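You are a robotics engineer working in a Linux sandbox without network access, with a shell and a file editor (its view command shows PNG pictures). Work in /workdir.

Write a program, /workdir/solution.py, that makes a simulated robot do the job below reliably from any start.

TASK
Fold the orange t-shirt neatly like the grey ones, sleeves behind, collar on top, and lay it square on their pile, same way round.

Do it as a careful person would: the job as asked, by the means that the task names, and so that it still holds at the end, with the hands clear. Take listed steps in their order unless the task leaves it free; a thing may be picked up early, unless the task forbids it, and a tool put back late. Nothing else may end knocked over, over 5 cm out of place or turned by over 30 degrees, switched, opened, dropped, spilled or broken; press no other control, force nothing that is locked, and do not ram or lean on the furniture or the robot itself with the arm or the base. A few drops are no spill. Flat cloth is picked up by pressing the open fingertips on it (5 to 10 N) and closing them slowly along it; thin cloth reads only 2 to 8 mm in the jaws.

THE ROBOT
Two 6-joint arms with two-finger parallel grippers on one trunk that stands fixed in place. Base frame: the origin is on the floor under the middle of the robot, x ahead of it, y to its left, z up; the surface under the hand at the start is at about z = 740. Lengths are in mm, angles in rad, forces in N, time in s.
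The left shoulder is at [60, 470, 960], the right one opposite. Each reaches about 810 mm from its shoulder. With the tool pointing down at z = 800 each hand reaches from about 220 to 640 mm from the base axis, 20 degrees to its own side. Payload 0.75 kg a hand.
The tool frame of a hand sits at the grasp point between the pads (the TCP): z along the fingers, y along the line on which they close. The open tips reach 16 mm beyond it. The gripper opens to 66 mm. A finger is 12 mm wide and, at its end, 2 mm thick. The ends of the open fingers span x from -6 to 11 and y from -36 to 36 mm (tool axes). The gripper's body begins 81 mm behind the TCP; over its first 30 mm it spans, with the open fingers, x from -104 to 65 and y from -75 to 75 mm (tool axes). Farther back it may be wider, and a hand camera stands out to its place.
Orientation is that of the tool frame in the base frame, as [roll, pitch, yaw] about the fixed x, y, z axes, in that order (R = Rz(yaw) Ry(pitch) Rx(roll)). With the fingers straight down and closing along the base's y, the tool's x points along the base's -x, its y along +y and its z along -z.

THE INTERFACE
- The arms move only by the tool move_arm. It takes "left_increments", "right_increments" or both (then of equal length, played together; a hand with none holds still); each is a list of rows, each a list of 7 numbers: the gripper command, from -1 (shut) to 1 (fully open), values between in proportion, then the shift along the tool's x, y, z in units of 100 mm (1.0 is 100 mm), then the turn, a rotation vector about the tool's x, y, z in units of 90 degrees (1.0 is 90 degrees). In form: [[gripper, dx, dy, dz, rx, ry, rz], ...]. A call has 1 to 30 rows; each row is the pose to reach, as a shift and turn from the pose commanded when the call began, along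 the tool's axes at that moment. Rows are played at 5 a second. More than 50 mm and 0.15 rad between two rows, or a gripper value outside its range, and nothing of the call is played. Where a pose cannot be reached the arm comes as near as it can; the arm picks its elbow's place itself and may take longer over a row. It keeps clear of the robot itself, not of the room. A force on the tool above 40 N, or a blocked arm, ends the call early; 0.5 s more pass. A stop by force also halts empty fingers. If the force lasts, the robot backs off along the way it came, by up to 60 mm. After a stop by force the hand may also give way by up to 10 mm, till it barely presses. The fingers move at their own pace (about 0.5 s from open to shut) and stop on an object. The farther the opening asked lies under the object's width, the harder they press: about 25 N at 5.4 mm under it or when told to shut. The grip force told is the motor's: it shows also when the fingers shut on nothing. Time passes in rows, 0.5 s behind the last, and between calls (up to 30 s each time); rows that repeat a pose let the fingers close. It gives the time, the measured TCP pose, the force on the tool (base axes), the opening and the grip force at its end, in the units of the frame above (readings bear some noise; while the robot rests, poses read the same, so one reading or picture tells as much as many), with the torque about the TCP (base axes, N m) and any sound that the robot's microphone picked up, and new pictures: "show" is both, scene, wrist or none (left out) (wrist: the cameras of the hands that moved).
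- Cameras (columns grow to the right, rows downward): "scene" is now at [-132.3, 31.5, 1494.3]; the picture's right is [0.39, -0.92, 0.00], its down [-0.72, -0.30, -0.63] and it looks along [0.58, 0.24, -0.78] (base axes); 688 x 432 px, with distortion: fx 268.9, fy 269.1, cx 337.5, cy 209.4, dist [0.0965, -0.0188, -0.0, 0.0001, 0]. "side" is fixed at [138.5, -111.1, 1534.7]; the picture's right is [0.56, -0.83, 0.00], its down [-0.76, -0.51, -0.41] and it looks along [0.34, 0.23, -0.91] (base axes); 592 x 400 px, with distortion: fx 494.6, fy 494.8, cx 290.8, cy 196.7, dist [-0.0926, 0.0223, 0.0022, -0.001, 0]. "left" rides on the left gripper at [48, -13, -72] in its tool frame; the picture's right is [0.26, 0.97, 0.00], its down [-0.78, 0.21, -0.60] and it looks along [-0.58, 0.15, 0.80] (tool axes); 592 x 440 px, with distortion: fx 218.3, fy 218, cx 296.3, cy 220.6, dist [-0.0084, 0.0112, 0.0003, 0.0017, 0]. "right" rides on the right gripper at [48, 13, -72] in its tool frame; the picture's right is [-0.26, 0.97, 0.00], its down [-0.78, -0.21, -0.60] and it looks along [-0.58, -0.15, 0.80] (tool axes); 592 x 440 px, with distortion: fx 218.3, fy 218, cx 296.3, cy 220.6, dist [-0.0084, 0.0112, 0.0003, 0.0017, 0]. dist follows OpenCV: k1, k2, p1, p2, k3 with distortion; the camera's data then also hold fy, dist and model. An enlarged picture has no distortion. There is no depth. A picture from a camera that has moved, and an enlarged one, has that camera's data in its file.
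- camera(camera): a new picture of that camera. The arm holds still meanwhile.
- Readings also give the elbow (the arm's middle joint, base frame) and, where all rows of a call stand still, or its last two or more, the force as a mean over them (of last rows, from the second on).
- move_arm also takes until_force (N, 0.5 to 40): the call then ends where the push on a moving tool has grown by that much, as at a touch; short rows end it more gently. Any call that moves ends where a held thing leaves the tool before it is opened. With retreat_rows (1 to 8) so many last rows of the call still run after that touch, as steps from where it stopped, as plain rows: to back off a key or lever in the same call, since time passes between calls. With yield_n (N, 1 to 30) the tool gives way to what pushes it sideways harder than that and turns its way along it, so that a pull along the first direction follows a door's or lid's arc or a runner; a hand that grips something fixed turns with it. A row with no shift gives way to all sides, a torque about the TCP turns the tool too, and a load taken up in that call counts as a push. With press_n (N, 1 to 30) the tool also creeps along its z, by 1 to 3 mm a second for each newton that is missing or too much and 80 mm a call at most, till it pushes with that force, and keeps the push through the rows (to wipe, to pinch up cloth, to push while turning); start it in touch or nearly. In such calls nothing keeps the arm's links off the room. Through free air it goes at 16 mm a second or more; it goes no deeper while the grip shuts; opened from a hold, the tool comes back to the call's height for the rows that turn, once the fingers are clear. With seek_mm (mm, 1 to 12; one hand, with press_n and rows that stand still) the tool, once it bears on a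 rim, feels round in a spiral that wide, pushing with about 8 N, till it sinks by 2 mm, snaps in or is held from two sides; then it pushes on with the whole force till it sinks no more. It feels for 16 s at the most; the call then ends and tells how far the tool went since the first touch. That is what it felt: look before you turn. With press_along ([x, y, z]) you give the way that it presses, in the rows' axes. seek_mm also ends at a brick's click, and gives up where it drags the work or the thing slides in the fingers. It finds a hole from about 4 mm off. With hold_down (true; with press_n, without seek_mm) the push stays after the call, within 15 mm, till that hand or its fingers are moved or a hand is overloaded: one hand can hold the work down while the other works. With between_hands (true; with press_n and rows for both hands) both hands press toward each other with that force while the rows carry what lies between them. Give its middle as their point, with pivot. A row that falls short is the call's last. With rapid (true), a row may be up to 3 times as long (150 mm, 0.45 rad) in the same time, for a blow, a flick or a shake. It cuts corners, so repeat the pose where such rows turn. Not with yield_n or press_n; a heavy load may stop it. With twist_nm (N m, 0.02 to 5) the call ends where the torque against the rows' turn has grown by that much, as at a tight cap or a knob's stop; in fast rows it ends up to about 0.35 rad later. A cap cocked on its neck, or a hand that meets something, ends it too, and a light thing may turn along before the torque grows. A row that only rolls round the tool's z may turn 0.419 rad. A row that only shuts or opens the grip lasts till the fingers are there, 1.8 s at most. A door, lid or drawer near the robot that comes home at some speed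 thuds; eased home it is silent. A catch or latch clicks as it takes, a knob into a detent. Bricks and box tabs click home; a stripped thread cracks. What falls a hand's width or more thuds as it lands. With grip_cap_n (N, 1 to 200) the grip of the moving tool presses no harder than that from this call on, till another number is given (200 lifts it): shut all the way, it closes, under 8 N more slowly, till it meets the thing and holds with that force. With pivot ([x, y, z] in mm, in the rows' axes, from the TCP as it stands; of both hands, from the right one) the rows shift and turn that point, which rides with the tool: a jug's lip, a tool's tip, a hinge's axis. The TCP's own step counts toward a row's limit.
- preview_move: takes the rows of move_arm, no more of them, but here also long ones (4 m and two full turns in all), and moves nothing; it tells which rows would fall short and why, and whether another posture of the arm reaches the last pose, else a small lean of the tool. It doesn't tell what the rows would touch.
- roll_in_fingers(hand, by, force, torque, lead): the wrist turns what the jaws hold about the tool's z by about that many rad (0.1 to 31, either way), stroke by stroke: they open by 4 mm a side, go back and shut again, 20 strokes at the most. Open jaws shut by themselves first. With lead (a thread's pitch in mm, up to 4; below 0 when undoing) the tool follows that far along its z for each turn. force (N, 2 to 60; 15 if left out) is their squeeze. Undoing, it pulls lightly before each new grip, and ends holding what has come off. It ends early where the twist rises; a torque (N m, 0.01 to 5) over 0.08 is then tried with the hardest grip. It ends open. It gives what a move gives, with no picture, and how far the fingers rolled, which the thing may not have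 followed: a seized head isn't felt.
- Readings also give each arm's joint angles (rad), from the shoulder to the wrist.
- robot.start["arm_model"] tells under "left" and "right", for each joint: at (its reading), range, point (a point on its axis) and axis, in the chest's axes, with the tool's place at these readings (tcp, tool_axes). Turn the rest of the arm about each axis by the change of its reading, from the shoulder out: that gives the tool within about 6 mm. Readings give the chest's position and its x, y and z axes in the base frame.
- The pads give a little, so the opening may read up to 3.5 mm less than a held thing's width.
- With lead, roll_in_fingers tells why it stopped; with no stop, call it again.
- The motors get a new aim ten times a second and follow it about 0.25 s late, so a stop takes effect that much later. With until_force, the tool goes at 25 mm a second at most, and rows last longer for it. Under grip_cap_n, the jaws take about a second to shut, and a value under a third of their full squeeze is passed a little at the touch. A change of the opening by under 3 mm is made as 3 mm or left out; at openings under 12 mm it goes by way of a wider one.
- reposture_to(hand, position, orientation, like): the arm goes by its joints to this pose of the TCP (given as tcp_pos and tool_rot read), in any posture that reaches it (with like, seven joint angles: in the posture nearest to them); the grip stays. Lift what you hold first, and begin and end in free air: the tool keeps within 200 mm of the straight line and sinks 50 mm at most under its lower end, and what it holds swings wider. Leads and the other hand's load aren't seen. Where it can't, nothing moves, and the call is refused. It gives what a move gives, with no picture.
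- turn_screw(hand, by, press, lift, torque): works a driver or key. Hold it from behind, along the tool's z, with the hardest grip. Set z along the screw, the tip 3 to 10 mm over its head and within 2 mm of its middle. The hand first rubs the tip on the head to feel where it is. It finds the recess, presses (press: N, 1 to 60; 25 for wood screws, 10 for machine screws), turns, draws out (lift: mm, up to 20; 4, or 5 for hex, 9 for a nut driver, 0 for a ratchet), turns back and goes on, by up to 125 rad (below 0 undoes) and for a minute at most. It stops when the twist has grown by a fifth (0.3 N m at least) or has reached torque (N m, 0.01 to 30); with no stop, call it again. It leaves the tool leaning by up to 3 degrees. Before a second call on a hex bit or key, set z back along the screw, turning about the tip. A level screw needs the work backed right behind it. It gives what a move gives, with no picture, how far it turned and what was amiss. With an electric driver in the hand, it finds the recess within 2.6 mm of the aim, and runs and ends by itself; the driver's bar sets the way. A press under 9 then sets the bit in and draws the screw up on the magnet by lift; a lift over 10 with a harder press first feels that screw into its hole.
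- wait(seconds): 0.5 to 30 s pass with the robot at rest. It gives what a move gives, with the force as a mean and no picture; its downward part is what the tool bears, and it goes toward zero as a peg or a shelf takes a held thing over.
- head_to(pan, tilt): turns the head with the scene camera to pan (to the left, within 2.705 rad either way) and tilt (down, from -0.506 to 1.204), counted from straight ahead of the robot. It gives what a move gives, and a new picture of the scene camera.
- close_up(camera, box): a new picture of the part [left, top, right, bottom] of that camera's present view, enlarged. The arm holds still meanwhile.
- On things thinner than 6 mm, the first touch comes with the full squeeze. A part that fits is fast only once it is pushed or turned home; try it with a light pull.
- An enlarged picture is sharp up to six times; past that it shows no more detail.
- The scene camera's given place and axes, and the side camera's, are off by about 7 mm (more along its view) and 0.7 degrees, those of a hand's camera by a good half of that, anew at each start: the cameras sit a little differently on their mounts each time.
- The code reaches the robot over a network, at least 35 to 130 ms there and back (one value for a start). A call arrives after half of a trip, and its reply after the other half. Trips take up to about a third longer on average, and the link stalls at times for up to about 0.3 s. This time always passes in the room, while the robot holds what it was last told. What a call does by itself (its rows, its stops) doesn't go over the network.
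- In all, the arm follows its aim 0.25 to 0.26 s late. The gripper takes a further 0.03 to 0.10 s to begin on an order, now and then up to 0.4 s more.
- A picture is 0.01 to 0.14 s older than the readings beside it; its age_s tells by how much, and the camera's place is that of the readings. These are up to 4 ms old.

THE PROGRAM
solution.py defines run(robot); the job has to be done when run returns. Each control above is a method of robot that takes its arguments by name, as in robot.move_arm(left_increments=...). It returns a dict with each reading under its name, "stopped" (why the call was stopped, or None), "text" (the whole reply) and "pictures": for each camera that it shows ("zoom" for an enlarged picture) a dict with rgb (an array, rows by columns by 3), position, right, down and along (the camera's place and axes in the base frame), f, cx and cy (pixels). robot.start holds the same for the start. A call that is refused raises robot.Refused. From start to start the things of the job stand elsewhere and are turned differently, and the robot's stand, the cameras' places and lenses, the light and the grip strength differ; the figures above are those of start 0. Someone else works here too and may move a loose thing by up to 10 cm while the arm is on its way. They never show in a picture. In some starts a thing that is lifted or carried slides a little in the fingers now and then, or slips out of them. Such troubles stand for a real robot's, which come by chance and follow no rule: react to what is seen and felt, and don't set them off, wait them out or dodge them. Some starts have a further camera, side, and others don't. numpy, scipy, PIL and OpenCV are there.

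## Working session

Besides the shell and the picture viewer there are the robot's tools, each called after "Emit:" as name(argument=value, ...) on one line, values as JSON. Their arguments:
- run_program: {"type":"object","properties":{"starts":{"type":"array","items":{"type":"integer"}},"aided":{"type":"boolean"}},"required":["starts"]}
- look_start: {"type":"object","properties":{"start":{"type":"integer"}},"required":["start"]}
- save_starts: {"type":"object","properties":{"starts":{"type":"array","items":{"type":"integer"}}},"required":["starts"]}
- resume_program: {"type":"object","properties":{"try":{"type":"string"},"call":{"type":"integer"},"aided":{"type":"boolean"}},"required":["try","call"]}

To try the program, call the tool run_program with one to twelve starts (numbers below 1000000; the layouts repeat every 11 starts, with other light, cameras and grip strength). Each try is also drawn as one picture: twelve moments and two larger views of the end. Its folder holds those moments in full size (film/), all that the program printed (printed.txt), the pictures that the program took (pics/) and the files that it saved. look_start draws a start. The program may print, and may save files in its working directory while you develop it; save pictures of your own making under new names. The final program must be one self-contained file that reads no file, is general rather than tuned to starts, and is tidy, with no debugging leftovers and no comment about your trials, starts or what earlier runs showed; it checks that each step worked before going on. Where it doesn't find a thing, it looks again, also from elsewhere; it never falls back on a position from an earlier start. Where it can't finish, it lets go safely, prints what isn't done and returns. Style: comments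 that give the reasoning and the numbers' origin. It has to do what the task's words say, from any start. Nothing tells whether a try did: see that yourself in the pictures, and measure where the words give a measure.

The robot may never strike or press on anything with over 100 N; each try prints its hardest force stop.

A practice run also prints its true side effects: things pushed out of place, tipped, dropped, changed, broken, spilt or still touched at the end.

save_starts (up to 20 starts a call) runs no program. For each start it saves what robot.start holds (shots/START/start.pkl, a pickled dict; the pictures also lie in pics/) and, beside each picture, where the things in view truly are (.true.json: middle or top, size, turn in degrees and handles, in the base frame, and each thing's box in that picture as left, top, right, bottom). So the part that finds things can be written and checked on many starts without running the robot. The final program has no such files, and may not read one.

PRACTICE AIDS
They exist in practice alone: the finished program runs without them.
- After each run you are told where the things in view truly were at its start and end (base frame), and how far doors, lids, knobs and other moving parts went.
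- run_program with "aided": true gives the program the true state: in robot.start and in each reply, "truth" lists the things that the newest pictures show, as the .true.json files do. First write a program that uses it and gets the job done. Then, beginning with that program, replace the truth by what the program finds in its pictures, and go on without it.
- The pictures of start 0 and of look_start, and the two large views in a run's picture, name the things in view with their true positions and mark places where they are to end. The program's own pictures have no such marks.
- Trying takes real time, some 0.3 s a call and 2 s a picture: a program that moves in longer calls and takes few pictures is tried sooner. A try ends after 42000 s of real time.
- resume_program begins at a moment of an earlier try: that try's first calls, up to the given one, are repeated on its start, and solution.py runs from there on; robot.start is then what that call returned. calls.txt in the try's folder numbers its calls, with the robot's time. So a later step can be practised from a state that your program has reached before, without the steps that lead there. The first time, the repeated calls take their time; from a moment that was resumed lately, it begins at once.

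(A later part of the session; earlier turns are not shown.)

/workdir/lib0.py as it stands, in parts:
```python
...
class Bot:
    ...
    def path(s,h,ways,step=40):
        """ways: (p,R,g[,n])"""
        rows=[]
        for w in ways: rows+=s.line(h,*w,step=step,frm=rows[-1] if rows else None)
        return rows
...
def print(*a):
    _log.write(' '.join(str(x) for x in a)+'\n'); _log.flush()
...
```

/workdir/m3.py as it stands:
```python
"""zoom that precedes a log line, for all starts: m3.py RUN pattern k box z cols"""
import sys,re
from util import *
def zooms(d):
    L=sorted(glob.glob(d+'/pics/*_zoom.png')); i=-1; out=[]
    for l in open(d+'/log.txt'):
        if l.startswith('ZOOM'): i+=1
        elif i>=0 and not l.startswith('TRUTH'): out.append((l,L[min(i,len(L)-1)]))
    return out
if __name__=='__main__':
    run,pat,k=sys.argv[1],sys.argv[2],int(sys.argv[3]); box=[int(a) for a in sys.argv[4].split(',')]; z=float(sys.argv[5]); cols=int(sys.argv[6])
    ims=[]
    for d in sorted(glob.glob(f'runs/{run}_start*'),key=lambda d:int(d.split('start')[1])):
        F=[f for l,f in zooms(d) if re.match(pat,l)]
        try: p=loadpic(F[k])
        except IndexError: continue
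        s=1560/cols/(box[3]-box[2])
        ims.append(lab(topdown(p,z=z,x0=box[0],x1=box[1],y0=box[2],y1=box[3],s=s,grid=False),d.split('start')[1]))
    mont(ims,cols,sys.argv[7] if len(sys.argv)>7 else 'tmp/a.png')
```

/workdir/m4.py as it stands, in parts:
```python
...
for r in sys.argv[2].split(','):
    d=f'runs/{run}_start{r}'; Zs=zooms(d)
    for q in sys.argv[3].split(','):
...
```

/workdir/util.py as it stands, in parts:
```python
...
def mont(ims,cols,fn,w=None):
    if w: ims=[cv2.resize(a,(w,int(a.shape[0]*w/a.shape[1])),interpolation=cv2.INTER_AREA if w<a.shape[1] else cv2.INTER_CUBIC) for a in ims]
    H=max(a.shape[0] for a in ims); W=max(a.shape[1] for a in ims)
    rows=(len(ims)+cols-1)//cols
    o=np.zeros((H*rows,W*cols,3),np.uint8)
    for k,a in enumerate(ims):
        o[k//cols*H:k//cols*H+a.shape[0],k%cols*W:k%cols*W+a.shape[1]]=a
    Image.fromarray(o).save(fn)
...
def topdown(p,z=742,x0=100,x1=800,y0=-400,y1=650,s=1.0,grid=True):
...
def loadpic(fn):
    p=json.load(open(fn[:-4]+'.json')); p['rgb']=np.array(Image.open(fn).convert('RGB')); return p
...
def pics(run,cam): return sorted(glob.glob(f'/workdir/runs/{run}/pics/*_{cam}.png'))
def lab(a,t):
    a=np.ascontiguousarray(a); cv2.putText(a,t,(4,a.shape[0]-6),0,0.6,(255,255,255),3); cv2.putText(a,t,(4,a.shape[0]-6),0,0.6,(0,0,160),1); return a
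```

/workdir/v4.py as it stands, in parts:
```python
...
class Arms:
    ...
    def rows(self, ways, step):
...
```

```bash
cd /workdir && python3 - <<'E'
import re,glob,numpy as np
np.set_printoptions(precision=0,suppress=True,linewidth=200)
for d in sorted(glob.glob('runs/011_*')+glob.glob('runs/009_*')):
    tr=None; aside=np.zeros(2); rows=[]; first=None; n=0; cur={}
    for l in open(d+'/log.txt'):
        if l.startswith('TRUTH orange'): tr=eval(l[l.index('{'):])
        elif l.startswith('aside'): aside=np.array([float(a) for a in re.findall(r'-?\d+\.?\d*',l)[:2]])
        elif l.startswith('scene shift'): aside=np.array([float(a) for a in re.findall(r'-?\d+\.?\d*',l)[:2]])
        elif l.startswith('shirt'):
            n+=1
            if n==2:
                x,y,h=map(float,re.search(r'F\((-?\d+),(-?\d+),(-?[\d.]+)',l).groups()); neck=np.array([x+433*np.cos(np.radians(h)),y+433*np.sin(np.radians(h))])
                first=(np.array(tr['neck'][:2])-(neck-aside), (x,y,h), np.array(tr['neck'][:2]))
        elif l.startswith('   offset') and n>=2: cur[l.split()[1][0]]=np.array([float(a) for a in re.findall(r'-?\d+\.?\d*',l)[:2]])+aside
        elif l.startswith('pinch') and cur: rows.append(cur); cur={}
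    if first: print(d[5:].ljust(13),'true-scene',first[0],'after slide',first[1],' hand-true:',' '.join(f"{k}{v-first[0]}" for c in rows[:4] for k,v in sorted(c.items())))
E
```

```text
009_start0    true-scene [ 9. -5.] after slide (281.0, 44.0, 1.0)  hand-true: l[ -5. -14.] r[7. 6.] l[ 4. -5.] r[ 2. 15.] l[ 1. -1.] r[ 1. 14.] l[ 3. -8.]
009_start1    true-scene [9. 2.] after slide (282.0, 52.0, -2.2)  hand-true: l[ 1. -7.] r[ -6. -13.] l[12. -4.] r[-3. -2.] l[-0. -4.] r[ 9. -1.] l[19. -3.]
009_start10   true-scene [10. 10.] after slide (284.0, -24.0, 1.5)  hand-true: l[-1. -3.] r[  9. -19.] l[-3. -1.] r[ 6. -9.] l[10.  3.] r[ 11. -16.] l[-2. -4.]
009_start2    true-scene [ 14. -13.] after slide (281.0, -35.0, -1.2)  hand-true: l[2. 1.] r[5. 4.] l[-1.  9.] r[ 9. -1.] l[-1.  5.] r[9. 5.] l[-4.  4.]
009_start21   true-scene [  3. -11.] after slide (278.0, -7.0, 0.6)  hand-true: l[4. 4.] r[16. -7.] l[1. 3.] r[ 2. -5.] l[12.  6.] r[ 13. -10.] l[5. 6.]
009_start32   true-scene [-8.  2.] after slide (275.0, -13.0, 0.4)  hand-true: l[-7. -5.] r[  6. -16.] l[-14.   3.] r[-1. -2.] l[ 3. 14.] r[ 10. -11.] l[-10.  -5.]
009_start4    true-scene [14. -7.] after slide (283.0, 39.0, 0.7)  hand-true: l[-5. -6.] r[ 6. -7.] l[-2. -3.] r[  5. -12.] l[-1. -2.] r[  8. -15.] l[-5. -1.]
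009_start43   true-scene [5. 3.] after slide (282.0, -23.0, 2.1)  hand-true: l[ 3. -1.] r[  8. -13.] l[-3. -3.] r[ 4. -9.] l[5. 3.] r[  7. -15.] l[ 3. -5.]
009_start54   true-scene [19. -9.] after slide (285.0, -9.0, 1.5)  hand-true: l[ 3. -2.] r[  1. -29.] l[2. 2.] r[ -3. -10.] l[10.  1.] r[  9. -19.] l[-3. -1.]
009_start65   true-scene [-12.  21.] after slide (275.0, -47.0, 2.8)  hand-true: l[1. 9.] r[18. -9.] l[ 1. -2.] r[ 1. -9.] l[ 8. -3.] r[ 10. -16.]
009_start76   true-scene [ 3. 20.] after slide (282.0, -34.0, 0.3)  hand-true: l[10.  5.] r[ 20. -11.] l[-4. -1.] r[ 5. -7.] l[ 6. -1.] r[19. -2.] l[9. 0.]
009_start9    true-scene [-4. -7.] after slide (262.0, 82.0, -0.3)  hand-true: l[-3.  9.] r[-4. -1.] l[9. 6.] l[-0.  4.] r[-9. -8.] l[ 8. 11.] r[  1. -13.]
011_start110  true-scene [-10. -18.] after slide (273.0, 17.0, -2.1)  hand-true: l[10. -2.] r[-5.  3.] l[ 3. -8.] r[-6.  2.] l[9. 2.] r[3. 8.] l[3. 2.]
011_start111  true-scene [-21.  -6.] after slide (286.0, 58.0, -7.7)  hand-true: l[ 7. -0.] r[21.  3.] r[  1. -57.]
011_start112  true-scene [3. 2.] after slide (282.0, -8.0, 1.4)  hand-true: l[-0. 13.] r[2. 3.] l[ 5. 12.] r[3. 3.] l[5. 8.] r[2. 5.] l[ 3. 10.]
011_start113  true-scene [-11. -19.] after slide (277.0, 17.0, -1.5)  hand-true: l[-2. -2.] r[-2.  8.] l[-4.  6.] r[2. 9.] l[-2. 13.] r[-2. 11.] l[7. 6.] r[11. 13.]
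011_start114  true-scene [-1.  7.] after slide (281.0, 1.0, 0.5)  hand-true: l[-1. -1.] r[  1. -18.] l[ -2. -13.] r[ 4. -1.] l[-6. -6.] r[ 12. -13.] l[-2.  2.]
011_start115  true-scene [-1. -9.] after slide (282.0, 21.0, -2.7)  hand-true: l[6. 1.] r[-17. -15.] l[ 3. -2.] r[2. 0.] l[4. 2.] r[ 5. -2.]
011_start116  true-scene [5. 8.] after slide (282.0, 14.0, -1.7)  hand-true: l[-2. 31.] r[-4.  3.]
011_start117  true-scene [ 3. -3.] after slide (285.0, -19.0, 2.4)  hand-true: l[6. 5.] r[-0. -1.] l[-8. -5.] r[-0.  3.]
011_start118  true-scene [-7.  8.] after slide (284.0, -10.0, 1.0)  hand-true: l[-0.  1.] r[-32. -34.] r[-27. -22.] r[-25. -24.]
011_start119  true-scene [-3.  4.] after slide (288.0, 38.0, -5.3)  hand-true: l[4. 4.] r[-10. -38.] r[-13. -27.] l[11.  3.] r[-2. -5.] l[11.  8.] r[ 10. -24.]
011_start120  true-scene [12.  0.] after slide (285.0, -6.0, 0.6)  hand-true: l[13. -1.] r[  1. -20.] l[-2.  5.] r[-8. -3.] l[6. 3.] r[  8. -16.] l[3. 4.]
011_start121  true-scene [ 4. -8.] after slide (279.0, 10.0, -1.0)  hand-true: l[-6. -9.] r[-9.  1.] l[ -3. -18.] r[-2. -1.] l[-5.  1.] r[-4.  2.] l[-4. -5.]
```

```bash
cd /workdir && grep -v "TRUTH\|ZOOM" runs/011_start118/log.txt | cut -c1-190 | sed -n 4,62p; grep -v "TRUTH\|ZOOM" runs/011_start119/log.txt | cut -c1-190 | sed -n 26,62p; python3 - <<'E'
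import sys; sys.path.insert(0,'/workdir')
from util import *
ims=[]
for r in (118,119):
    for f in pics(f'011_start{r}','right')[3:7]: ims.append(lab(loadpic(f)['rgb'],f'{r} '+f[-13:-10]))
mont(ims,4,'tmp/a.png',w=480)
E
```

```text
aside [0. 0. 0.]
shirt F(231,-37,-0.9) 1.0069950176758933 1.0
above    t=8.0 l p=[593.8  85.3 764.7] e=[-1.5 -0.3  1.8] tilt=27 F=[-4.4  3.4  2.9] w=51.6 ff=0.0
above    t=8.0 r p=[ 589.2 -167.8  766.5] e=[-2.   2.5  3.6] tilt=27 F=[-2.9 -0.5  2.5] w=51.6 ff=0.1
   changed 0
   offset left [ 18. -38.   0.] 0.981 27451
   offset right [10. 50.  0.] 0.953 24869
level    t=9.4 l p=[593.7  85.3 758.3] e=[-2.5 -0.4  0.5] tilt=26 F=[-7.7  5.5  2.3] w=51.6 ff=0.0
level    t=9.4 r p=[ 589.8 -170.1  758.4] e=[-2.7  1.9  1.7] tilt=27 F=[-4.4 -2.4  2.8] w=51.6 ff=0.1
press    t=11.0 l p=[597.2  82.8 746.5] e=[ 1.  -3.   6.8] tilt=27 F=[-6.1  4.4  5.3] w=48.4 ff=0.4
press    t=11.0 r p=[ 593.  -168.4  749.2] e=[ 0.5  3.5 10.5] tilt=28 F=[-7.3 -4.1  9.7] w=51.2 ff=0.0
trim     t=12.1 r p=[ 593.1 -168.3  749.3] e=[0.6 3.6 7.9] tilt=28 F=[-7.3 -3.8  7.5] w=51.2 ff=0.1
   offset left [ 5. -8.  0.] 0.976 24455
   miss left [ 3.  -5.2  0. ]
   offset right [10. 62.  0.] 0.956 19910
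   miss right [ 8.2 59.9  0. ]
slide    t=13.9 l p=[636.5  94.  746.4] e=[-2.6 -8.6  6.6] tilt=27 F=[-12.6   6.2   4.2] w=48.8 ff=0.6
slide    t=13.9 r p=[ 639.5 -148.4  749.6] e=[-0.9  7.   8.2] tilt=28 F=[-10.6  -5.1   7. ] w=51.6 ff=0.2
rise     t=15.2 l p=[603.4 122.7 825.7] e=[ -1.9  -1.3 -14.1] tilt=25 F=[ 9.9 -7.3 -1.8] w=48.4 ff=0.1
rise     t=15.2 r p=[ 604.6 -171.   826.3] e=[ -0.6   3.4 -15. ] tilt=26 F=[ 9.6  6.4 -2.8] w=51.6 ff=0.0
park     t=18.3 l p=[329.6 536.6 995.2] e=[-0.4 -3.4 -4.8] tilt=1 F=[ 3.7  0.  -1.2] w=65.2 ff=0.0
park     t=18.3 r p=[ 332.1 -437.9  999.8] e=[ 2.1  2.1 -0.2] tilt=1 F=[4.9 0.8 1.1] w=63.6 ff=0.0
aside [ 7.5 27.   0. ]
shirt F(284,-10,1.0) 0.8922789539227896
   corner left [0.2 0.6 0. ]
   corner right [ 0. -0.  0.]
above    t=22.5 l p=[620.8 239.7 765. ] e=[ 2.5 -3.   5. ] tilt=7 F=[ 0.3 -0.3  1.9] w=51.2 ff=0.0
above    t=22.5 r p=[292.  150.1 768.9] e=[1.9 1.3 6.3] tilt=25 F=[0.6 2.3 2.3] w=50.4 ff=0.1
   changed 0
   offset left [-10. -22.   0.] 0.999 11964
   offset right [-26. -29.   0.] 0.976 12139
level    t=23.7 l p=[609.4 218.2 757.4] e=[ 2.6 -4.3  4.4] tilt=7 F=[ 0.6 -1.3  1.6] w=51.2 ff=0.1
level    t=23.7 r p=[277.5 115.7 746.4] e=[14.6 -3.4 -8.4] tilt=25 F=[ 5.8 12.7 -0.4] w=50.8 ff=0.2
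press    t=24.7 l p=[609.6 218.3 744.6] e=[ 2.9 -4.2  9.6] tilt=7 F=[ 1.3 -0.9  1.1] w=51.2 ff=0.1
press    t=24.7 r p=[277.8 115.7 746.6] e=[14.9 -3.4  9.7] tilt=25 F=[3.8 4.8 2.3] w=50.4 ff=0.1
CUT None ['t: 24.7', "right hand out of reach, approached as far as the arm can: row 2 (row 2: the arm would meet the robot's body; short by 6.0 mm and 0.0 rad)", 'head pan, tilt: [0.202, 0.
press    t=25.5 l p=[609.7 218.2 742.8] e=[ 2.9 -4.4  7.8] tilt=8 F=[ 6.7 -4.  12.5] w=51.2 ff=0.0
press    t=25.5 r p=[277.8 115.8 746.6] e=[14.9 -3.3  9.7] tilt=25 F=[2.9 6.5 3. ] w=50.4 ff=0.0
CUT None ['t: 25.5', "right hand out of reach, approached as far as the arm can: row 1 (row 1: the arm would meet the robot's body; short by 18.0 mm and 0.035 rad)", 'head pan, tilt: [0.202,
press    t=26.2 l p=[609.5 218.5 742.8] e=[ 2.7 -4.1  7.8] tilt=8 F=[ 0.9 -1.4 14.2] w=51.2 ff=0.4
press    t=26.2 r p=[277.8 115.8 746.6] e=[14.9 -3.4  9.7] tilt=25 F=[3.3 4.8 2.1] w=50.4 ff=0.1
CUT None ['t: 26.2', "right hand out of reach, approached as far as the arm can: row 1 (row 1: the arm would meet the robot's body; short by 18.0 mm and 0.035 rad)", 'head pan, tilt: [0.202,
press    t=27.0 l p=[608.9 219.1 742.8] e=[ 2.1 -3.5  7.8] tilt=8 F=[-4.2  1.  17.2] w=51.2 ff=0.4
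press    t=27.0 r p=[277.7 115.7 746.5] e=[14.7 -3.5  9.6] tilt=25 F=[3.9 5.6 1.5] w=50.4 ff=0.1
CUT None ['t: 27.0', "right hand out of reach, approached as far as the arm can: row 1 (row 1: the arm would meet the robot's body; short by 18.0 mm and 0.035 rad)", 'head pan, tilt: [0.202,
trim     t=27.8 l p=[608.2 219.6 742.9] e=[-0.6  0.5 -3.9] tilt=8 F=[ 5.  -3.3 16.1] w=51.2 ff=0.9
trim     t=27.8 r p=[277.7 115.7 746.5] e=[0.  0.  4.6] tilt=25 F=[2.3 0.3 2.8] w=50.4 ff=0.2
CUT None ['t: 27.8', "right hand out of reach, approached as far as the arm can: row 1 (row 1: the arm would meet the robot's body; short by 3.0 mm and 0.0 rad)", 'head pan, tilt: [0.202, 0.
trim     t=28.5 l p=[606.9 220.5 742.7] e=[-1.9  1.4 -4.1] tilt=7 F=[-0.2 -1.5 14.2] w=51.2 ff=0.5
trim     t=28.5 r p=[277.7 115.7 746.5] e=[0.  0.  4.6] tilt=25 F=[1.2 0.2 2.4] w=50.4 ff=0.0
CUT None ['t: 28.5', "right hand out of reach, approached as far as the arm can: row 1 (row 1: the arm would meet the robot's body; short by 5.0 mm and 0.0 rad)", 'head pan, tilt: [0.202, 0.
trim     t=29.3 l p=[606.2 221.2 743.1] e=[-2.7  2.1 -3.7] tilt=7 F=[ 3.  -2.9 12.3] w=51.2 ff=0.8
trim     t=29.3 r p=[277.8 115.7 746.5] e=[0.1 0.  4.6] tilt=25 F=[2.4 1.2 1.7] w=50.4 ff=0.0
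CUT None ['t: 29.3', "right hand out of reach, approached as far as the arm can: row 1 (row 1: the arm would meet the robot's body; short by 5.0 mm and 0.0 rad)", 'head pan, tilt: [0.202, 0.
trim     t=30.1 l p=[606.2 221.2 743.1] e=[ 0.   0.  -3.1] tilt=7 F=[ 1.5 -2.4 11.5] w=51.2 ff=0.8
trim     t=30.1 r p=[277.8 115.7 746.5] e=[0.  0.  4.5] tilt=25 F=[2.  0.9 2.1] w=50.4 ff=0.0
CUT None ['t: 30.1', "right hand out of reach, approached as far as the arm can: row 1 (row 1: the arm would meet the robot's body; short by 5.0 mm and 0.0 rad)", 'head pan, tilt: [0.202, 0.
trim     t=30.8 l p=[605.4 222.1 742.9] e=[-0.8  0.9 -3.3] tilt=7 F=[ 1.8 -1.4  9.9] w=51.2 ff=0.8
trim     t=30.8 r p=[277.8 115.7 746.5] e=[0.  0.  4.5] tilt=25 F=[2.4 0.4 2.4] w=50.4 ff=0.1
shirt F(288,38,-5.3) 0.8276942355889725
   corner left [-3.  -6.6  0. ]
   corner right [ 1.5 -1.5  0. ]
above    t=21.9 l p=[646.3 244.8 763.6] e=[ 1.3 -0.3  2.7] tilt=13 F=[-3.1  1.1  2.1] w=50.4 ff=0.1
above    t=21.9 r p=[312.8 191.2 765.1] e=[-0.2 -2.5 -0.1] tilt=47 F=[-3.  -9.5  2.9] w=51.7 ff=0.0
   changed 0
   offset left [10. 10.  0.] 0.997 11726
   offset right [ -3. -24.   0.] 0.99 12733
level    t=23.1 l p=[654.1 254.8 754.5] e=[-0.1 -0.4 -0.7] tilt=13 F=[-11.6   4.1   1.9] w=50.4 ff=0.1
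level    t=23.1 r p=[309.  167.9 746.2] e=[ -1.2  -3.2 -15.1] tilt=46 F=[ 2.4 10.9 -4.7] w=51.7 ff=0.0
press    t=24.7 l p=[657.8 253.6 745.3] e=[ 3.6 -1.6  8. ] tilt=14 F=[-6.2  1.8  7.3] w=50.4 ff=0.0
press    t=24.7 r p=[309.6 169.8 745.1] e=[-0.6 -1.4  1.8] tilt=47 F=[-1.9 -7.5  3.8] w=51.5 ff=0.0
trim     t=25.8 r p=[310.2 170.3 744.2] e=[-0.1 -0.9  3.9] tilt=47 F=[-1.9 -7.9  4.9] w=51.7 ff=0.1
trim     t=27.0 r p=[310.6 171.  743.9] e=[ 0.4 -0.1  5.9] tilt=47 F=[-2.4 -8.4  6.8] w=51.7 ff=0.0
   offset left [12.  9.  0.] 0.995 10128
   miss left [-0.9  0.4  0. ]
   offset right [ -3. -32.   0.] 0.987 8685
   miss right [-0.5 -9.4  0. ]
hop      t=28.7 r p=[309.  164.1 761.3] e=[-0.8  2.3  3.2] tilt=47 F=[-0.8 -2.8  2.5] w=51.7 ff=0.0
press    t=30.2 r p=[309.7 162.8 744.2] e=[-0.   1.   6.2] tilt=47 F=[-2.4 -7.5  6.8] w=51.7 ff=0.4
   offset right [ -2. -33.   0.] 0.982 8579
   miss right [ 1.4 -2.1  0. ]
pinch    t=33.3 l p=[639.7 232.2 753.9] e=[ -2.9   2.5 -17.3] tilt=12 F=[11.8 -4.3 -4. ] w=2.9 ff=7.4
pinch    t=33.3 r p=[327.1 140.6 757.2] e=[ -2.6  -0.9 -14.8] tilt=46 F=[ 2.1  7.9 -5. ] w=0.0 ff=24.0
MISSED ['right']
back     t=34.1 r p=[328.5 142.6 759.7] e=[-1.2  1.1  1.6] tilt=47 F=[-0.2 -1.6  1.5] w=0.0 ff=24.1
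release  t=36.5 r p=[281.8 118.6 886. ] e=[  2.6  -1.1 -10.8] tilt=46 F=[ 1.3  8.6 -2.5] w=29.8 ff=0.1
above    t=38.3 r p=[314.9 189.3 763.9] e=[-0.3 -2.2 -1.3] tilt=46 F=[-1.8 -9.8  3.2] w=57.0 ff=0.1
   offset right [ -4. -19.   0.] 0.994 12498
level    t=39.1 r p=[310.4 171.  745.2] e=[ -1.   -2.9 -16.7] tilt=46 F=[ 3.5 10.7 -5.6] w=57.0 ff=0.2
press    t=40.7 r p=[311.1 173.2 744.3] e=[-0.2 -0.7  0.3] tilt=47 F=[-1.9 -8.3  3.7] w=57.0 ff=0.0
trim     t=41.8 r p=[311.1 173.7 743.8] e=[-0.3 -0.1  2.9] tilt=47 F=[-2.5 -8.8  5.5] w=57.0 ff=0.1
   offset right [ -5. -22.   0.] 0.982 8507
   miss right [-0.9 -4.2  0. ]
pinch    t=44.9 r p=[331.2 149.5 759.6] e=[ -2.3  -1.9 -15.4] tilt=46 F=[ 2.9  9.6 -5.5] w=1.9 ff=32.8
drag     t=46.3 l p=[620.5 265.7 759.8] e=[-0.5 -4.1  0.8] tilt=2 F=[-9.7  3.4  0.7] w=2.9 ff=7.3
drag     t=46.3 r p=[312.4 164.2 759.3] e=[ 2.4 -0.6  0.3] tilt=26 F=[ -5.6 -12.7   1.7] w=1.7 ff=32.7
```

View /workdir/tmp/a.png

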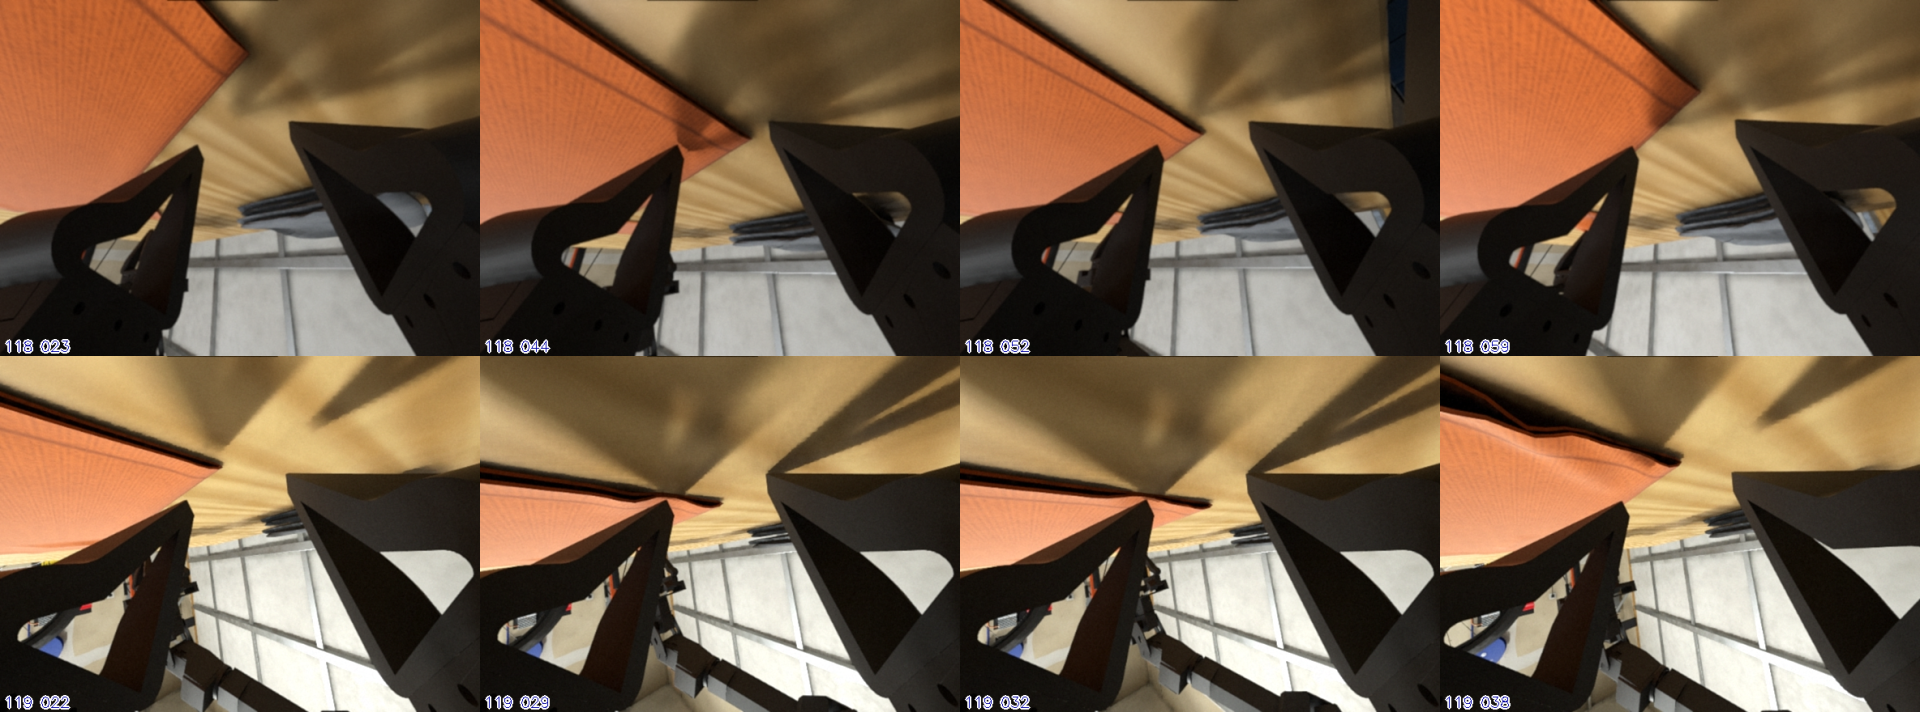

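```bash
cd /workdir && cat > m5.py <<'E'
"""m5.py RUN starts pat:k,.. centre_pat:k half z cols out : zooms centred on the frame in a log line"""
import sys,re
from util import *
from m3 import zooms
run=sys.argv[1]; half=int(sys.argv[5]); z=float(sys.argv[6]); cols=int(sys.argv[7]); ims=[]
s=1800/cols/(2*half)
starts=sys.argv[2].split(',') if sys.argv[2]!='all' else sorted([d.split('start')[1] for d in glob.glob(f'runs/{run}_start*')],key=int)
for r in starts:
    Zs=zooms(f'runs/{run}_start{r}')
    cp,ck=sys.argv[4].split(':')
    try:
        l=[l for l,f in Zs if re.match(cp,l)][int(ck)]
        if len(sys.argv)>9: l=l[l.index(sys.argv[9]):]
        x,y=map(float,re.search(r'F\((-?\d+),(-?\d+)',l).groups())
    except (IndexError,ValueError): continue
    for q in sys.argv[3].split(','):
        pat,k=q.split(':'); F=[f for l,f in Zs if re.match(pat,l)]
        try: a=topdown(loadpic(F[int(k)]),z=z,x0=x-half,x1=x+half,y0=y-half,y1=y+half,s=s,grid=False)
        except IndexError: a=np.zeros((int(2*half*s),int(2*half*s),3),np.uint8)
        ims.append(lab(a,r+' '+pat))
mont(ims,cols,sys.argv[8])
E
python3 m5.py 011 all laid:0,packet:0 packet:0 170 755 4 tmp/a.png; grep -h "^strip\|^lay\|^lift\|turn goal" runs/011_start{110,112,113,114,119,120,121}/log.txt | cut -c1-130
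```

```text
strip F(481,-36,0.8) 442x175 pile F(359,405,2.6)
turn goal F(492,121,-177.4)
strip F(489,104,3.8) 451x174 pile F(359,406,2.6)
lift     t=137.1 l p=[ 243.2  172.5 1000.8] e=[-12.    8.8 -14.2] tilt=22 F=[ 1.3 -4.9 -3.5] w=3.4 ff=29.1
lift     t=137.1 r p=[ 249.    30.1 1005.4] e=[-9.7  1.8 -9.6] tilt=21 F=[ 0.3  5.  -3.2] w=4.2 ff=32.9
lay      t=141.3 l p=[430.2 174.3 762.3] e=[-11.1  -1.9  -6.7] tilt=33 F=[-6.9  2.5  3. ] w=3.4 ff=29.0
lay      t=141.3 r p=[431.9  40.3 769.8] e=[-12.8  -0.5   0.8] tilt=37 F=[-9.2 -8.3  1.5] w=4.2 ff=32.9
strip F(496,-41,2.0) 442x184 pile F(357,364,2.6)
turn goal F(492,80,-177.4)
strip F(503,98,4.7) 451x177 pile F(357,364,2.7)
lift     t=141.0 l p=[ 246.8  144.9 1004. ] e=[-0.5  2.4 -8. ] tilt=21 F=[ 0.5 -1.2 -4. ] w=3.8 ff=24.8
lift     t=141.0 r p=[255.3   1.7 996.3] e=[ -0.3   0.3 -13.6] tilt=21 F=[ 0.6  1.9 -3.3] w=3.8 ff=32.9
lay      t=144.8 l p=[425.3 154.6 770.7] e=[-1.  -2.7  1.7] tilt=33 F=[-6.6  2.7  1.8] w=3.8 ff=24.7
lay      t=144.8 r p=[432.8  16.4 769.5] e=[0.1 0.3 0.5] tilt=33 F=[-10.9  -7.5   1.8] w=3.8 ff=33.0
strip F(504,-40,-0.4) 444x178 pile F(326,422,0.3)
turn goal F(492,130,-179.7)
strip F(492,118,2.3) 449x181 pile F(325,422,0.3)
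lift     t=128.6 l p=[ 257.5  186.7 1030. ] e=[  1.7   1.1 -11. ] tilt=20 F=[ 0.1 -0.9 -3.7] w=1.9 ff=32.9
lift     t=128.6 r p=[ 265.4   42.  1016.1] e=[ -0.6   1.3 -20.8] tilt=20 F=[ 1.   3.1 -3.2] w=4.0 ff=29.6
lay      t=133.3 l p=[381.5 192.1 766.1] e=[-5.9  1.2 -2.9] tilt=33 F=[-5.5  1.1  2.4] w=1.9 ff=33.1
lay      t=133.3 r p=[385.5  45.8 765.6] e=[-7.8 -0.  -3.4] tilt=33 F=[-8.4 -7.7  2.5] w=4.0 ff=29.6
strip F(496,-35,2.6) 440x173 pile F(368,416,2.4)
turn goal F(492,92,-177.6)
strip F(494,81,2.3) 451x170 pile F(368,416,2.3)
lift     t=127.7 l p=[243.  143.8 994.5] e=[ 0.7  0.3 -7.4] tilt=21 F=[ 1.  -2.1 -3.3] w=4.3 ff=32.6
lift     t=127.7 r p=[263.5   5.6 996.9] e=[ -2.1  -0.3 -11.3] tilt=21 F=[ 0.6  2.8 -3.2] w=4.3 ff=33.0
lay      t=131.8 l p=[430.3 148.6 770.8] e=[ 0.  -2.6  1.8] tilt=44 F=[-7.8  3.2  2.4] w=4.3 ff=32.8
lay      t=131.8 r p=[446.9  15.8 785.1] e=[-13.    1.8  16.1] tilt=44 F=[-3.6 -2.5  1.8] w=4.3 ff=33.3
strip F(498,-27,4.1) 441x170 pile F(351,456,3.5)
turn goal F(492,130,-176.5)
strip F(476,123,-1.2) 449x169 pile F(351,456,3.5)
lift     t=135.3 l p=[ 262.2  203.5 1001.6] e=[-2.1 -0.7 -5.5] tilt=21 F=[ 0.6 -2.1 -3.5] w=3.0 ff=33.6
lift     t=135.3 r p=[259.   42.6 992.3] e=[ -1.7  -1.3 -14.7] tilt=21 F=[ 1.2  2.7 -3.5] w=4.0 ff=5.3
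lay      t=139.5 l p=[437.6 196.1 772. ] e=[-2.5 -4.5  3. ] tilt=33 F=[-5.4  1.8  1.1] w=3.0 ff=32.6
lay      t=139.5 r p=[431.5  41.8 769.7] e=[-4.8  1.4  0.7] tilt=36 F=[-9.5 -8.   2.7] w=4.0 ff=4.9
strip F(492,-33,-0.0) 437x175 pile F(327,360,1.5)
turn goal F(492,11,-178.5)
strip F(492,-4,0.4) 447x162 pile F(327,360,1.4)
lift     t=131.6 l p=[ 254.4   68.1 1030.3] e=[-1.1  0.2 -8.6] tilt=21 F=[ 0.4 -3.3 -3.2] w=3.9 ff=25.4
lift     t=131.6 r p=[ 257.4  -69.  1032.7] e=[ -1.1   1.6 -10.5] tilt=21 F=[ 0.4  3.3 -3.5] w=2.9 ff=25.6
lay      t=136.2 l p=[393.7  66.7 771.3] e=[-5.2 -2.3  2.3] tilt=33 F=[-6.1  3.5  2.1] w=3.6 ff=26.0
lay      t=136.2 r p=[402.6 -65.5 773.6] e=[-3.6  3.9  4.6] tilt=33 F=[-7.1 -3.9  1. ] w=2.9 ff=26.0
strip F(499,-26,-5.2) 434x191 pile F(363,411,1.7)
turn goal F(492,127,-178.3)
strip F(484,116,8.2) 441x196 pile F(362,412,1.8)
lift     t=135.8 l p=[238.4 175.3 985.4] e=[ -0.4   9.2 -20.5] tilt=20 F=[ 0.7 -3.  -3.9] w=3.5 ff=33.0
lift     t=135.8 r p=[259.4   7.3 991.7] e=[ -3.4  -0.2 -20.4] tilt=21 F=[ 0.7  3.6 -3.4] w=5.1 ff=4.1
lay      t=140.1 l p=[404.3 199.2 751.2] e=[-12.2   7.5 -17.8] tilt=33 F=[-5.5  0.6  2.8] w=3.5 ff=32.6
lay      t=140.1 r p=[432.8  31.9 759. ] e=[-13.8  -2.1 -10. ] tilt=36 F=[-8.1 -5.2  2.9] w=3.5 ff=32.9
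```

View /workdir/tmp/a.png

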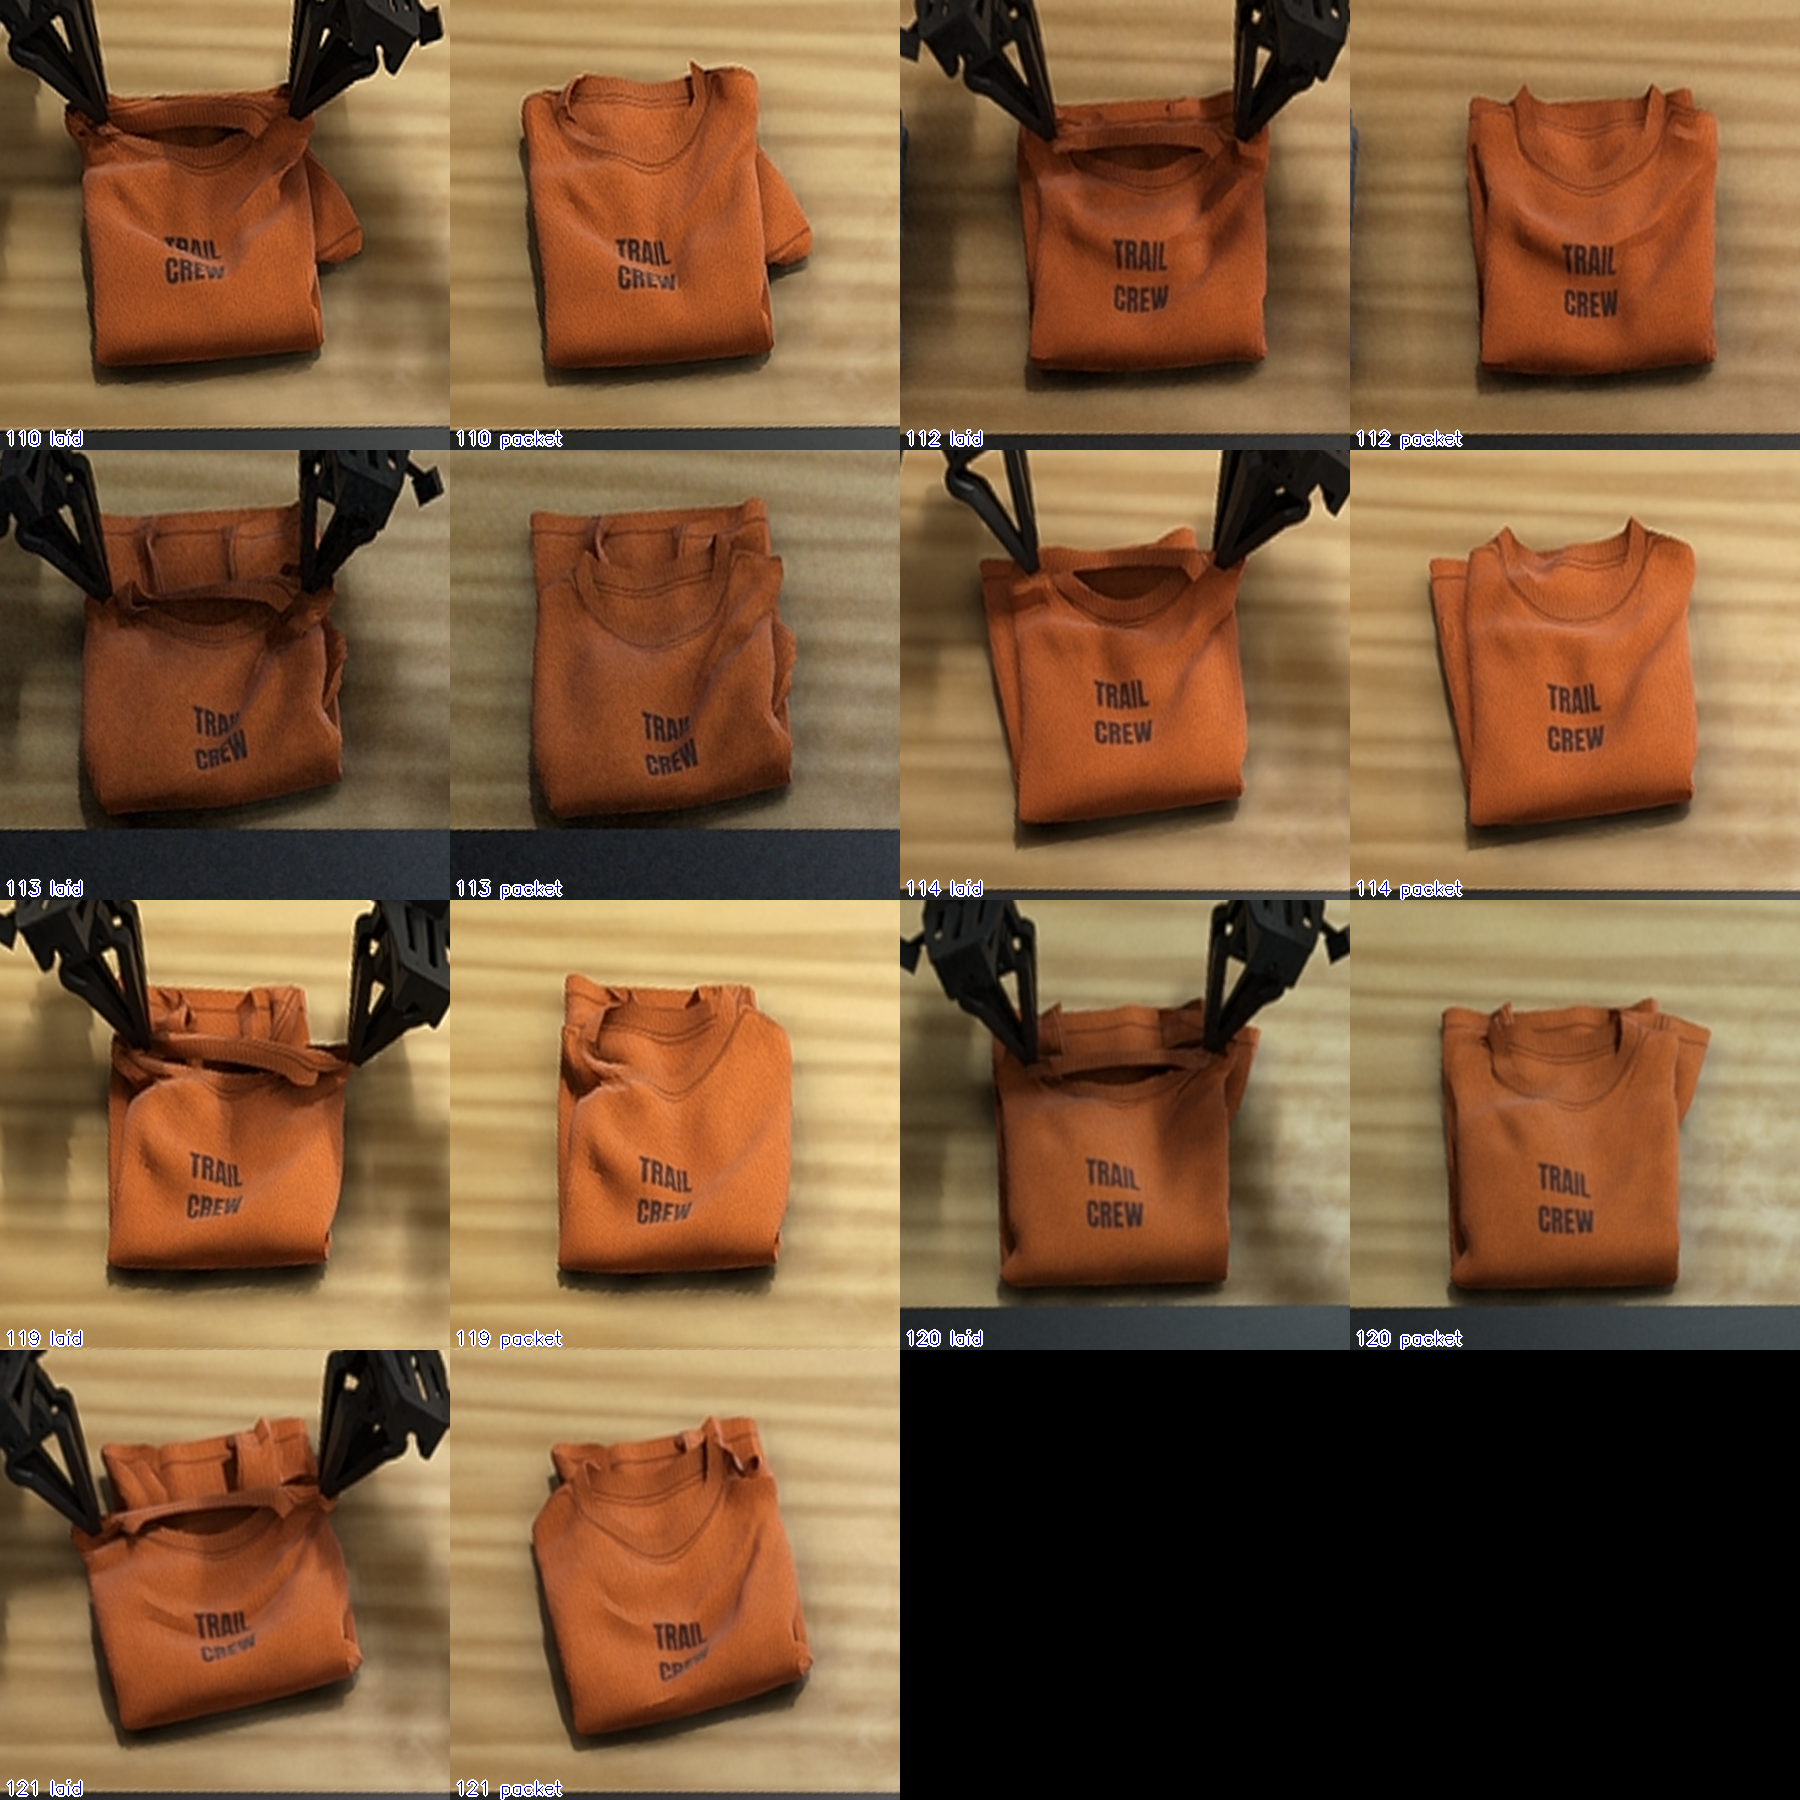

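```bash
cd /workdir && ls runs; grep -n "def \|VARS" v2.py exp.py | cut -c1-160; sed -n '/^def run/,$p' v2.py | cut -c1-220
```

```text
002_start0
004_start10
004_start21
004_start32
004_start43
005_start1
005_start10
005_start2
005_start21
005_start32
005_start4
005_start43
005_start9
006_start10
007_start0
007_start1
007_start10
007_start2
007_start21
007_start32
007_start4
007_start43
007_start54
007_start65
007_start76
007_start9
008_start0
008_start1
008_start10
008_start2
008_start21
008_start32
008_start4
008_start43
008_start54
008_start65
008_start76
008_start9
009_start0
009_start1
009_start10
009_start2
009_start21
009_start32
009_start4
009_start43
009_start54
009_start65
009_start76
009_start9
011_start110
011_start111
011_start112
011_start113
011_start114
011_start115
011_start116
011_start117
011_start118
011_start119
011_start120
011_start121
v2.py:7:def note(*a):
v2.py:14:def unit(a): a=np.radians(a); return np.array([np.cos(a),np.sin(a),0.])
v2.py:15:def Z(z): return np.array([0,0,z*1.])
v2.py:16:def G(w): return w/33.-1
v2.py:17:def ori(yaw=0.,tilt=0.,toward=None):
v2.py:20:def radial(h,p): d=np.asarray(p)[:2]-SH[h][:2]; return np.degrees(np.arctan2(d[1],d[0]))
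v2.py:21:def stretch(h,tip,R): return np.linalg.norm(tip-R.apply([0,0,216.])-SH[h])
v2.py:22:def lean(h,pts,R,toward=None,lim=590):
v2.py:30:def mix(A,B,f): return Rot.from_rotvec((B*A.inv()).as_rotvec()*min(1,max(0,f)))*A
v2.py:32:    def __init__(s,x,y,th): s.o=np.array([x,y,ZT]); s.th=th; s.u=unit(th); s.v=unit(th+90)
v2.py:33:    def __call__(s,a,b,z=0): return s.o+s.u*a+s.v*b+Z(z)
v2.py:34:    def local(s,p): d=np.asarray(p)[...,:2]-s.o[:2]; return np.stack([d@s.u[:2],d@s.v[:2]],-1)
v2.py:35:    def __repr__(s): return f'F({s.o[0]:.0f},{s.o[1]:.0f},{s.th:.1f})'
v2.py:37:def project(p,P):
v2.py:45:def top_view(p,z,x0,x1,y0,y1):
v2.py:50:def outline(p,z):
v2.py:58:def dense(poly):
v2.py:64:def fit_pattern(C,F,side=0,scale=False):
v2.py:75:def fit_box(C,th):
v2.py:89:def hand_offset(pic,z,P,d0,mask,r=60):
v2.py:111:    def __init__(s,robot):
v2.py:115:    def meas(s,h):
v2.py:118:    def sync(s,h,k=1.):
v2.py:121:    def rep(s,tag,hs):
v2.py:126:    def play(s,rows,tag='',**kw):
v2.py:146:    def line(s,h,p=None,R=None,g=None,n=None,step=40,frm=None):
v2.py:153:    def paths(s,tag,step=40,kw={},**hs):
v2.py:160:    def snap(s,c):
v2.py:163:    def zoom(s,x0=170,x1=800,y0=-380,y1=600):
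v2.py:171:    def fixed(s): return dict(s.raw,position=np.array(s.raw['position'])+s.shift)
v2.py:172:def fz(b,h): return (b.last.get(h+'_mean force') or b.last[h+'_wrist_force'])[2]
v2.py:173:def low(R,w): return max(-R.apply([x,y,0])[2] for x in(-8.5,8.5) for y in(-w/2,w/2))
v2.py:175:def look(b,z=3):
v2.py:181:def press(b,T,force):
v2.py:187:def land(b,spec,force=8,thick=0,r=60,redo=True,base=0):
v2.py:217:def pinch(b,spec,thick=0,force=8):
v2.py:226:def release(b,sweep,w=22,up=1):
v2.py:232:def rise(b,hs):
v2.py:234:def slide(b,F,F2):
v2.py:247:def side(b,W,W2,s,V):
v2.py:258:    def o(h,p,t0=0): return lean(h,p,ori(yaw[h],t0,s*80) if h==ha else ori(yaw[h]),s*80 if h==ha else None)
v2.py:273:def ends(b,W,width,dp,w,thick):
v2.py:283:def half(b,W,L,width,V):
v2.py:298:def flip(b,W,L,width,V):
v2.py:302:    def at(h,x,z,f):
v2.py:315:def shove(b,P,P2,turn,V,base=0):
v2.py:322:def onto(b,W,L,width,Pf,V):
v2.py:338:VARS={284.1:dict(kind='D'),291.2:dict(kind='X',tE=25),292.5:dict(kind='Y'),276.4:dict(kind='D',hC=50,spread=4,dF=20,fT=4),
v2.py:342:def run(robot):
v2.py:344:    V=dict(DEF,**VARS[robot.start['pictures']['scene']['f']]); note(V)
exp.py:1:def slide(b,W,th,W2,th2):
exp.py:10:def pinch(b,spec,force=8):
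exp.py:21:def side(b,W,th,W2,s,V):
exp.py:35:    def o(h,p,t0=0):
exp.py:57:def quad(t):
exp.py:63:def halfB(b,t,V):
exp.py:90:def halfA(b,t,V):
exp.py:117:def zoom(b):
exp.py:120:def carry(b,t,pile,V):
exp.py:154:VARS={284.1:dict(plan='B'),291.2:dict(plan='A'),292.5:dict(plan='B',tC=20,dC=40,wC=66,tE=10),276.4:dict(plan='A',yA=45,dC=40,wC=66),
exp.py:158:def run(robot):
exp.py:160:    V=dict(D,**VARS[robot.start['pictures']['scene']['f']]); print(V)
def run(robot):
    b=Bot(robot)
    V=dict(DEF,**VARS[robot.start['pictures']['scene']['f']]); note(V)
    pile=max((t for t in robot.start['truth'] if 'grey' in t['name']),key=lambda t:t['centre'][2])
    b.scene=robot.head_to(pan=0.2,tilt=0.95)['pictures']['scene']
    C=look(b)
    F,k,q=fit_pattern(C,Frame(C[:,0].max()-451,(C[:,1].min()+C[:,1].max())/2,0),scale=True)
    b.shift=(np.array(b.raw['position'])-F(230*k,0))*(1/k-1)
    b.C,b.mask=outline(b.fixed(),ZT+3); F,_,q=fit_pattern(b.C,F); note('shirt',F,k,q)
    X=280; first=-1 if F.o[1]>0 else 1
    slide(b,F,Frame(X,F.o[1],0)); F=Frame(X,F.o[1],0)
    for s in (first,-first):
        for tries in range(3):
            F,_,q=fit_pattern(look(b),F,side=0 if s==first else s); note('shirt',F,q)
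            F2=Frame(X,s*max(45,s*F.o[1]+10),0)
            if side(b,F,F2,s,V): F=F2; break
        else: return
    for step in (half,flip):
        for tries in range(3):
            F,L,width=fit_box(look(b,6 if step==half else 9),0); note('box',F,L,width)
            if step(b,F,L,width,V): break
        else: return
    F,L,width=fit_box(look(b,9),180); note('box',F,L,width)
    Pc=Frame(*pile['centre'][:2],pile['yaw']+90); Pf=Frame(*Pc(-114.5,0)[:2],Pc.th)
    turn=Pc.th-F.th if F.th>0 else Pc.th-F.th-360
    shove(b,F(L/2,0),np.array([450,90,ZT]),turn,V)
    goal={'X':Pc(0,-189-50),'Y':Pc(229+45,0),'D':Pc(235,-195)}[V['kind']]
    for tries in range(4):
        F,L,width=fit_box(look(b,9),0); note('box',F,L,width)
        c=F(L/2,0)
        if np.linalg.norm(c-goal)<15 and abs(F.th-Pc.th)<5: break
        g=goal
        if V['kind']=='Y' and c[0]<goal[0]-30: g=np.array([goal[0],c[1]+120,ZT])
        shove(b,c,g,Pc.th-F.th,V)
    for tries in range(3):
        if onto(b,F,L,width,Pf,V): break
        F,L,width=fit_box(look(b,9),0); note('box',F,L,width)
    b.paths('park',left=[([330,650,1000],ori(0),1)]); b.zoom(200,600,200,600)
```

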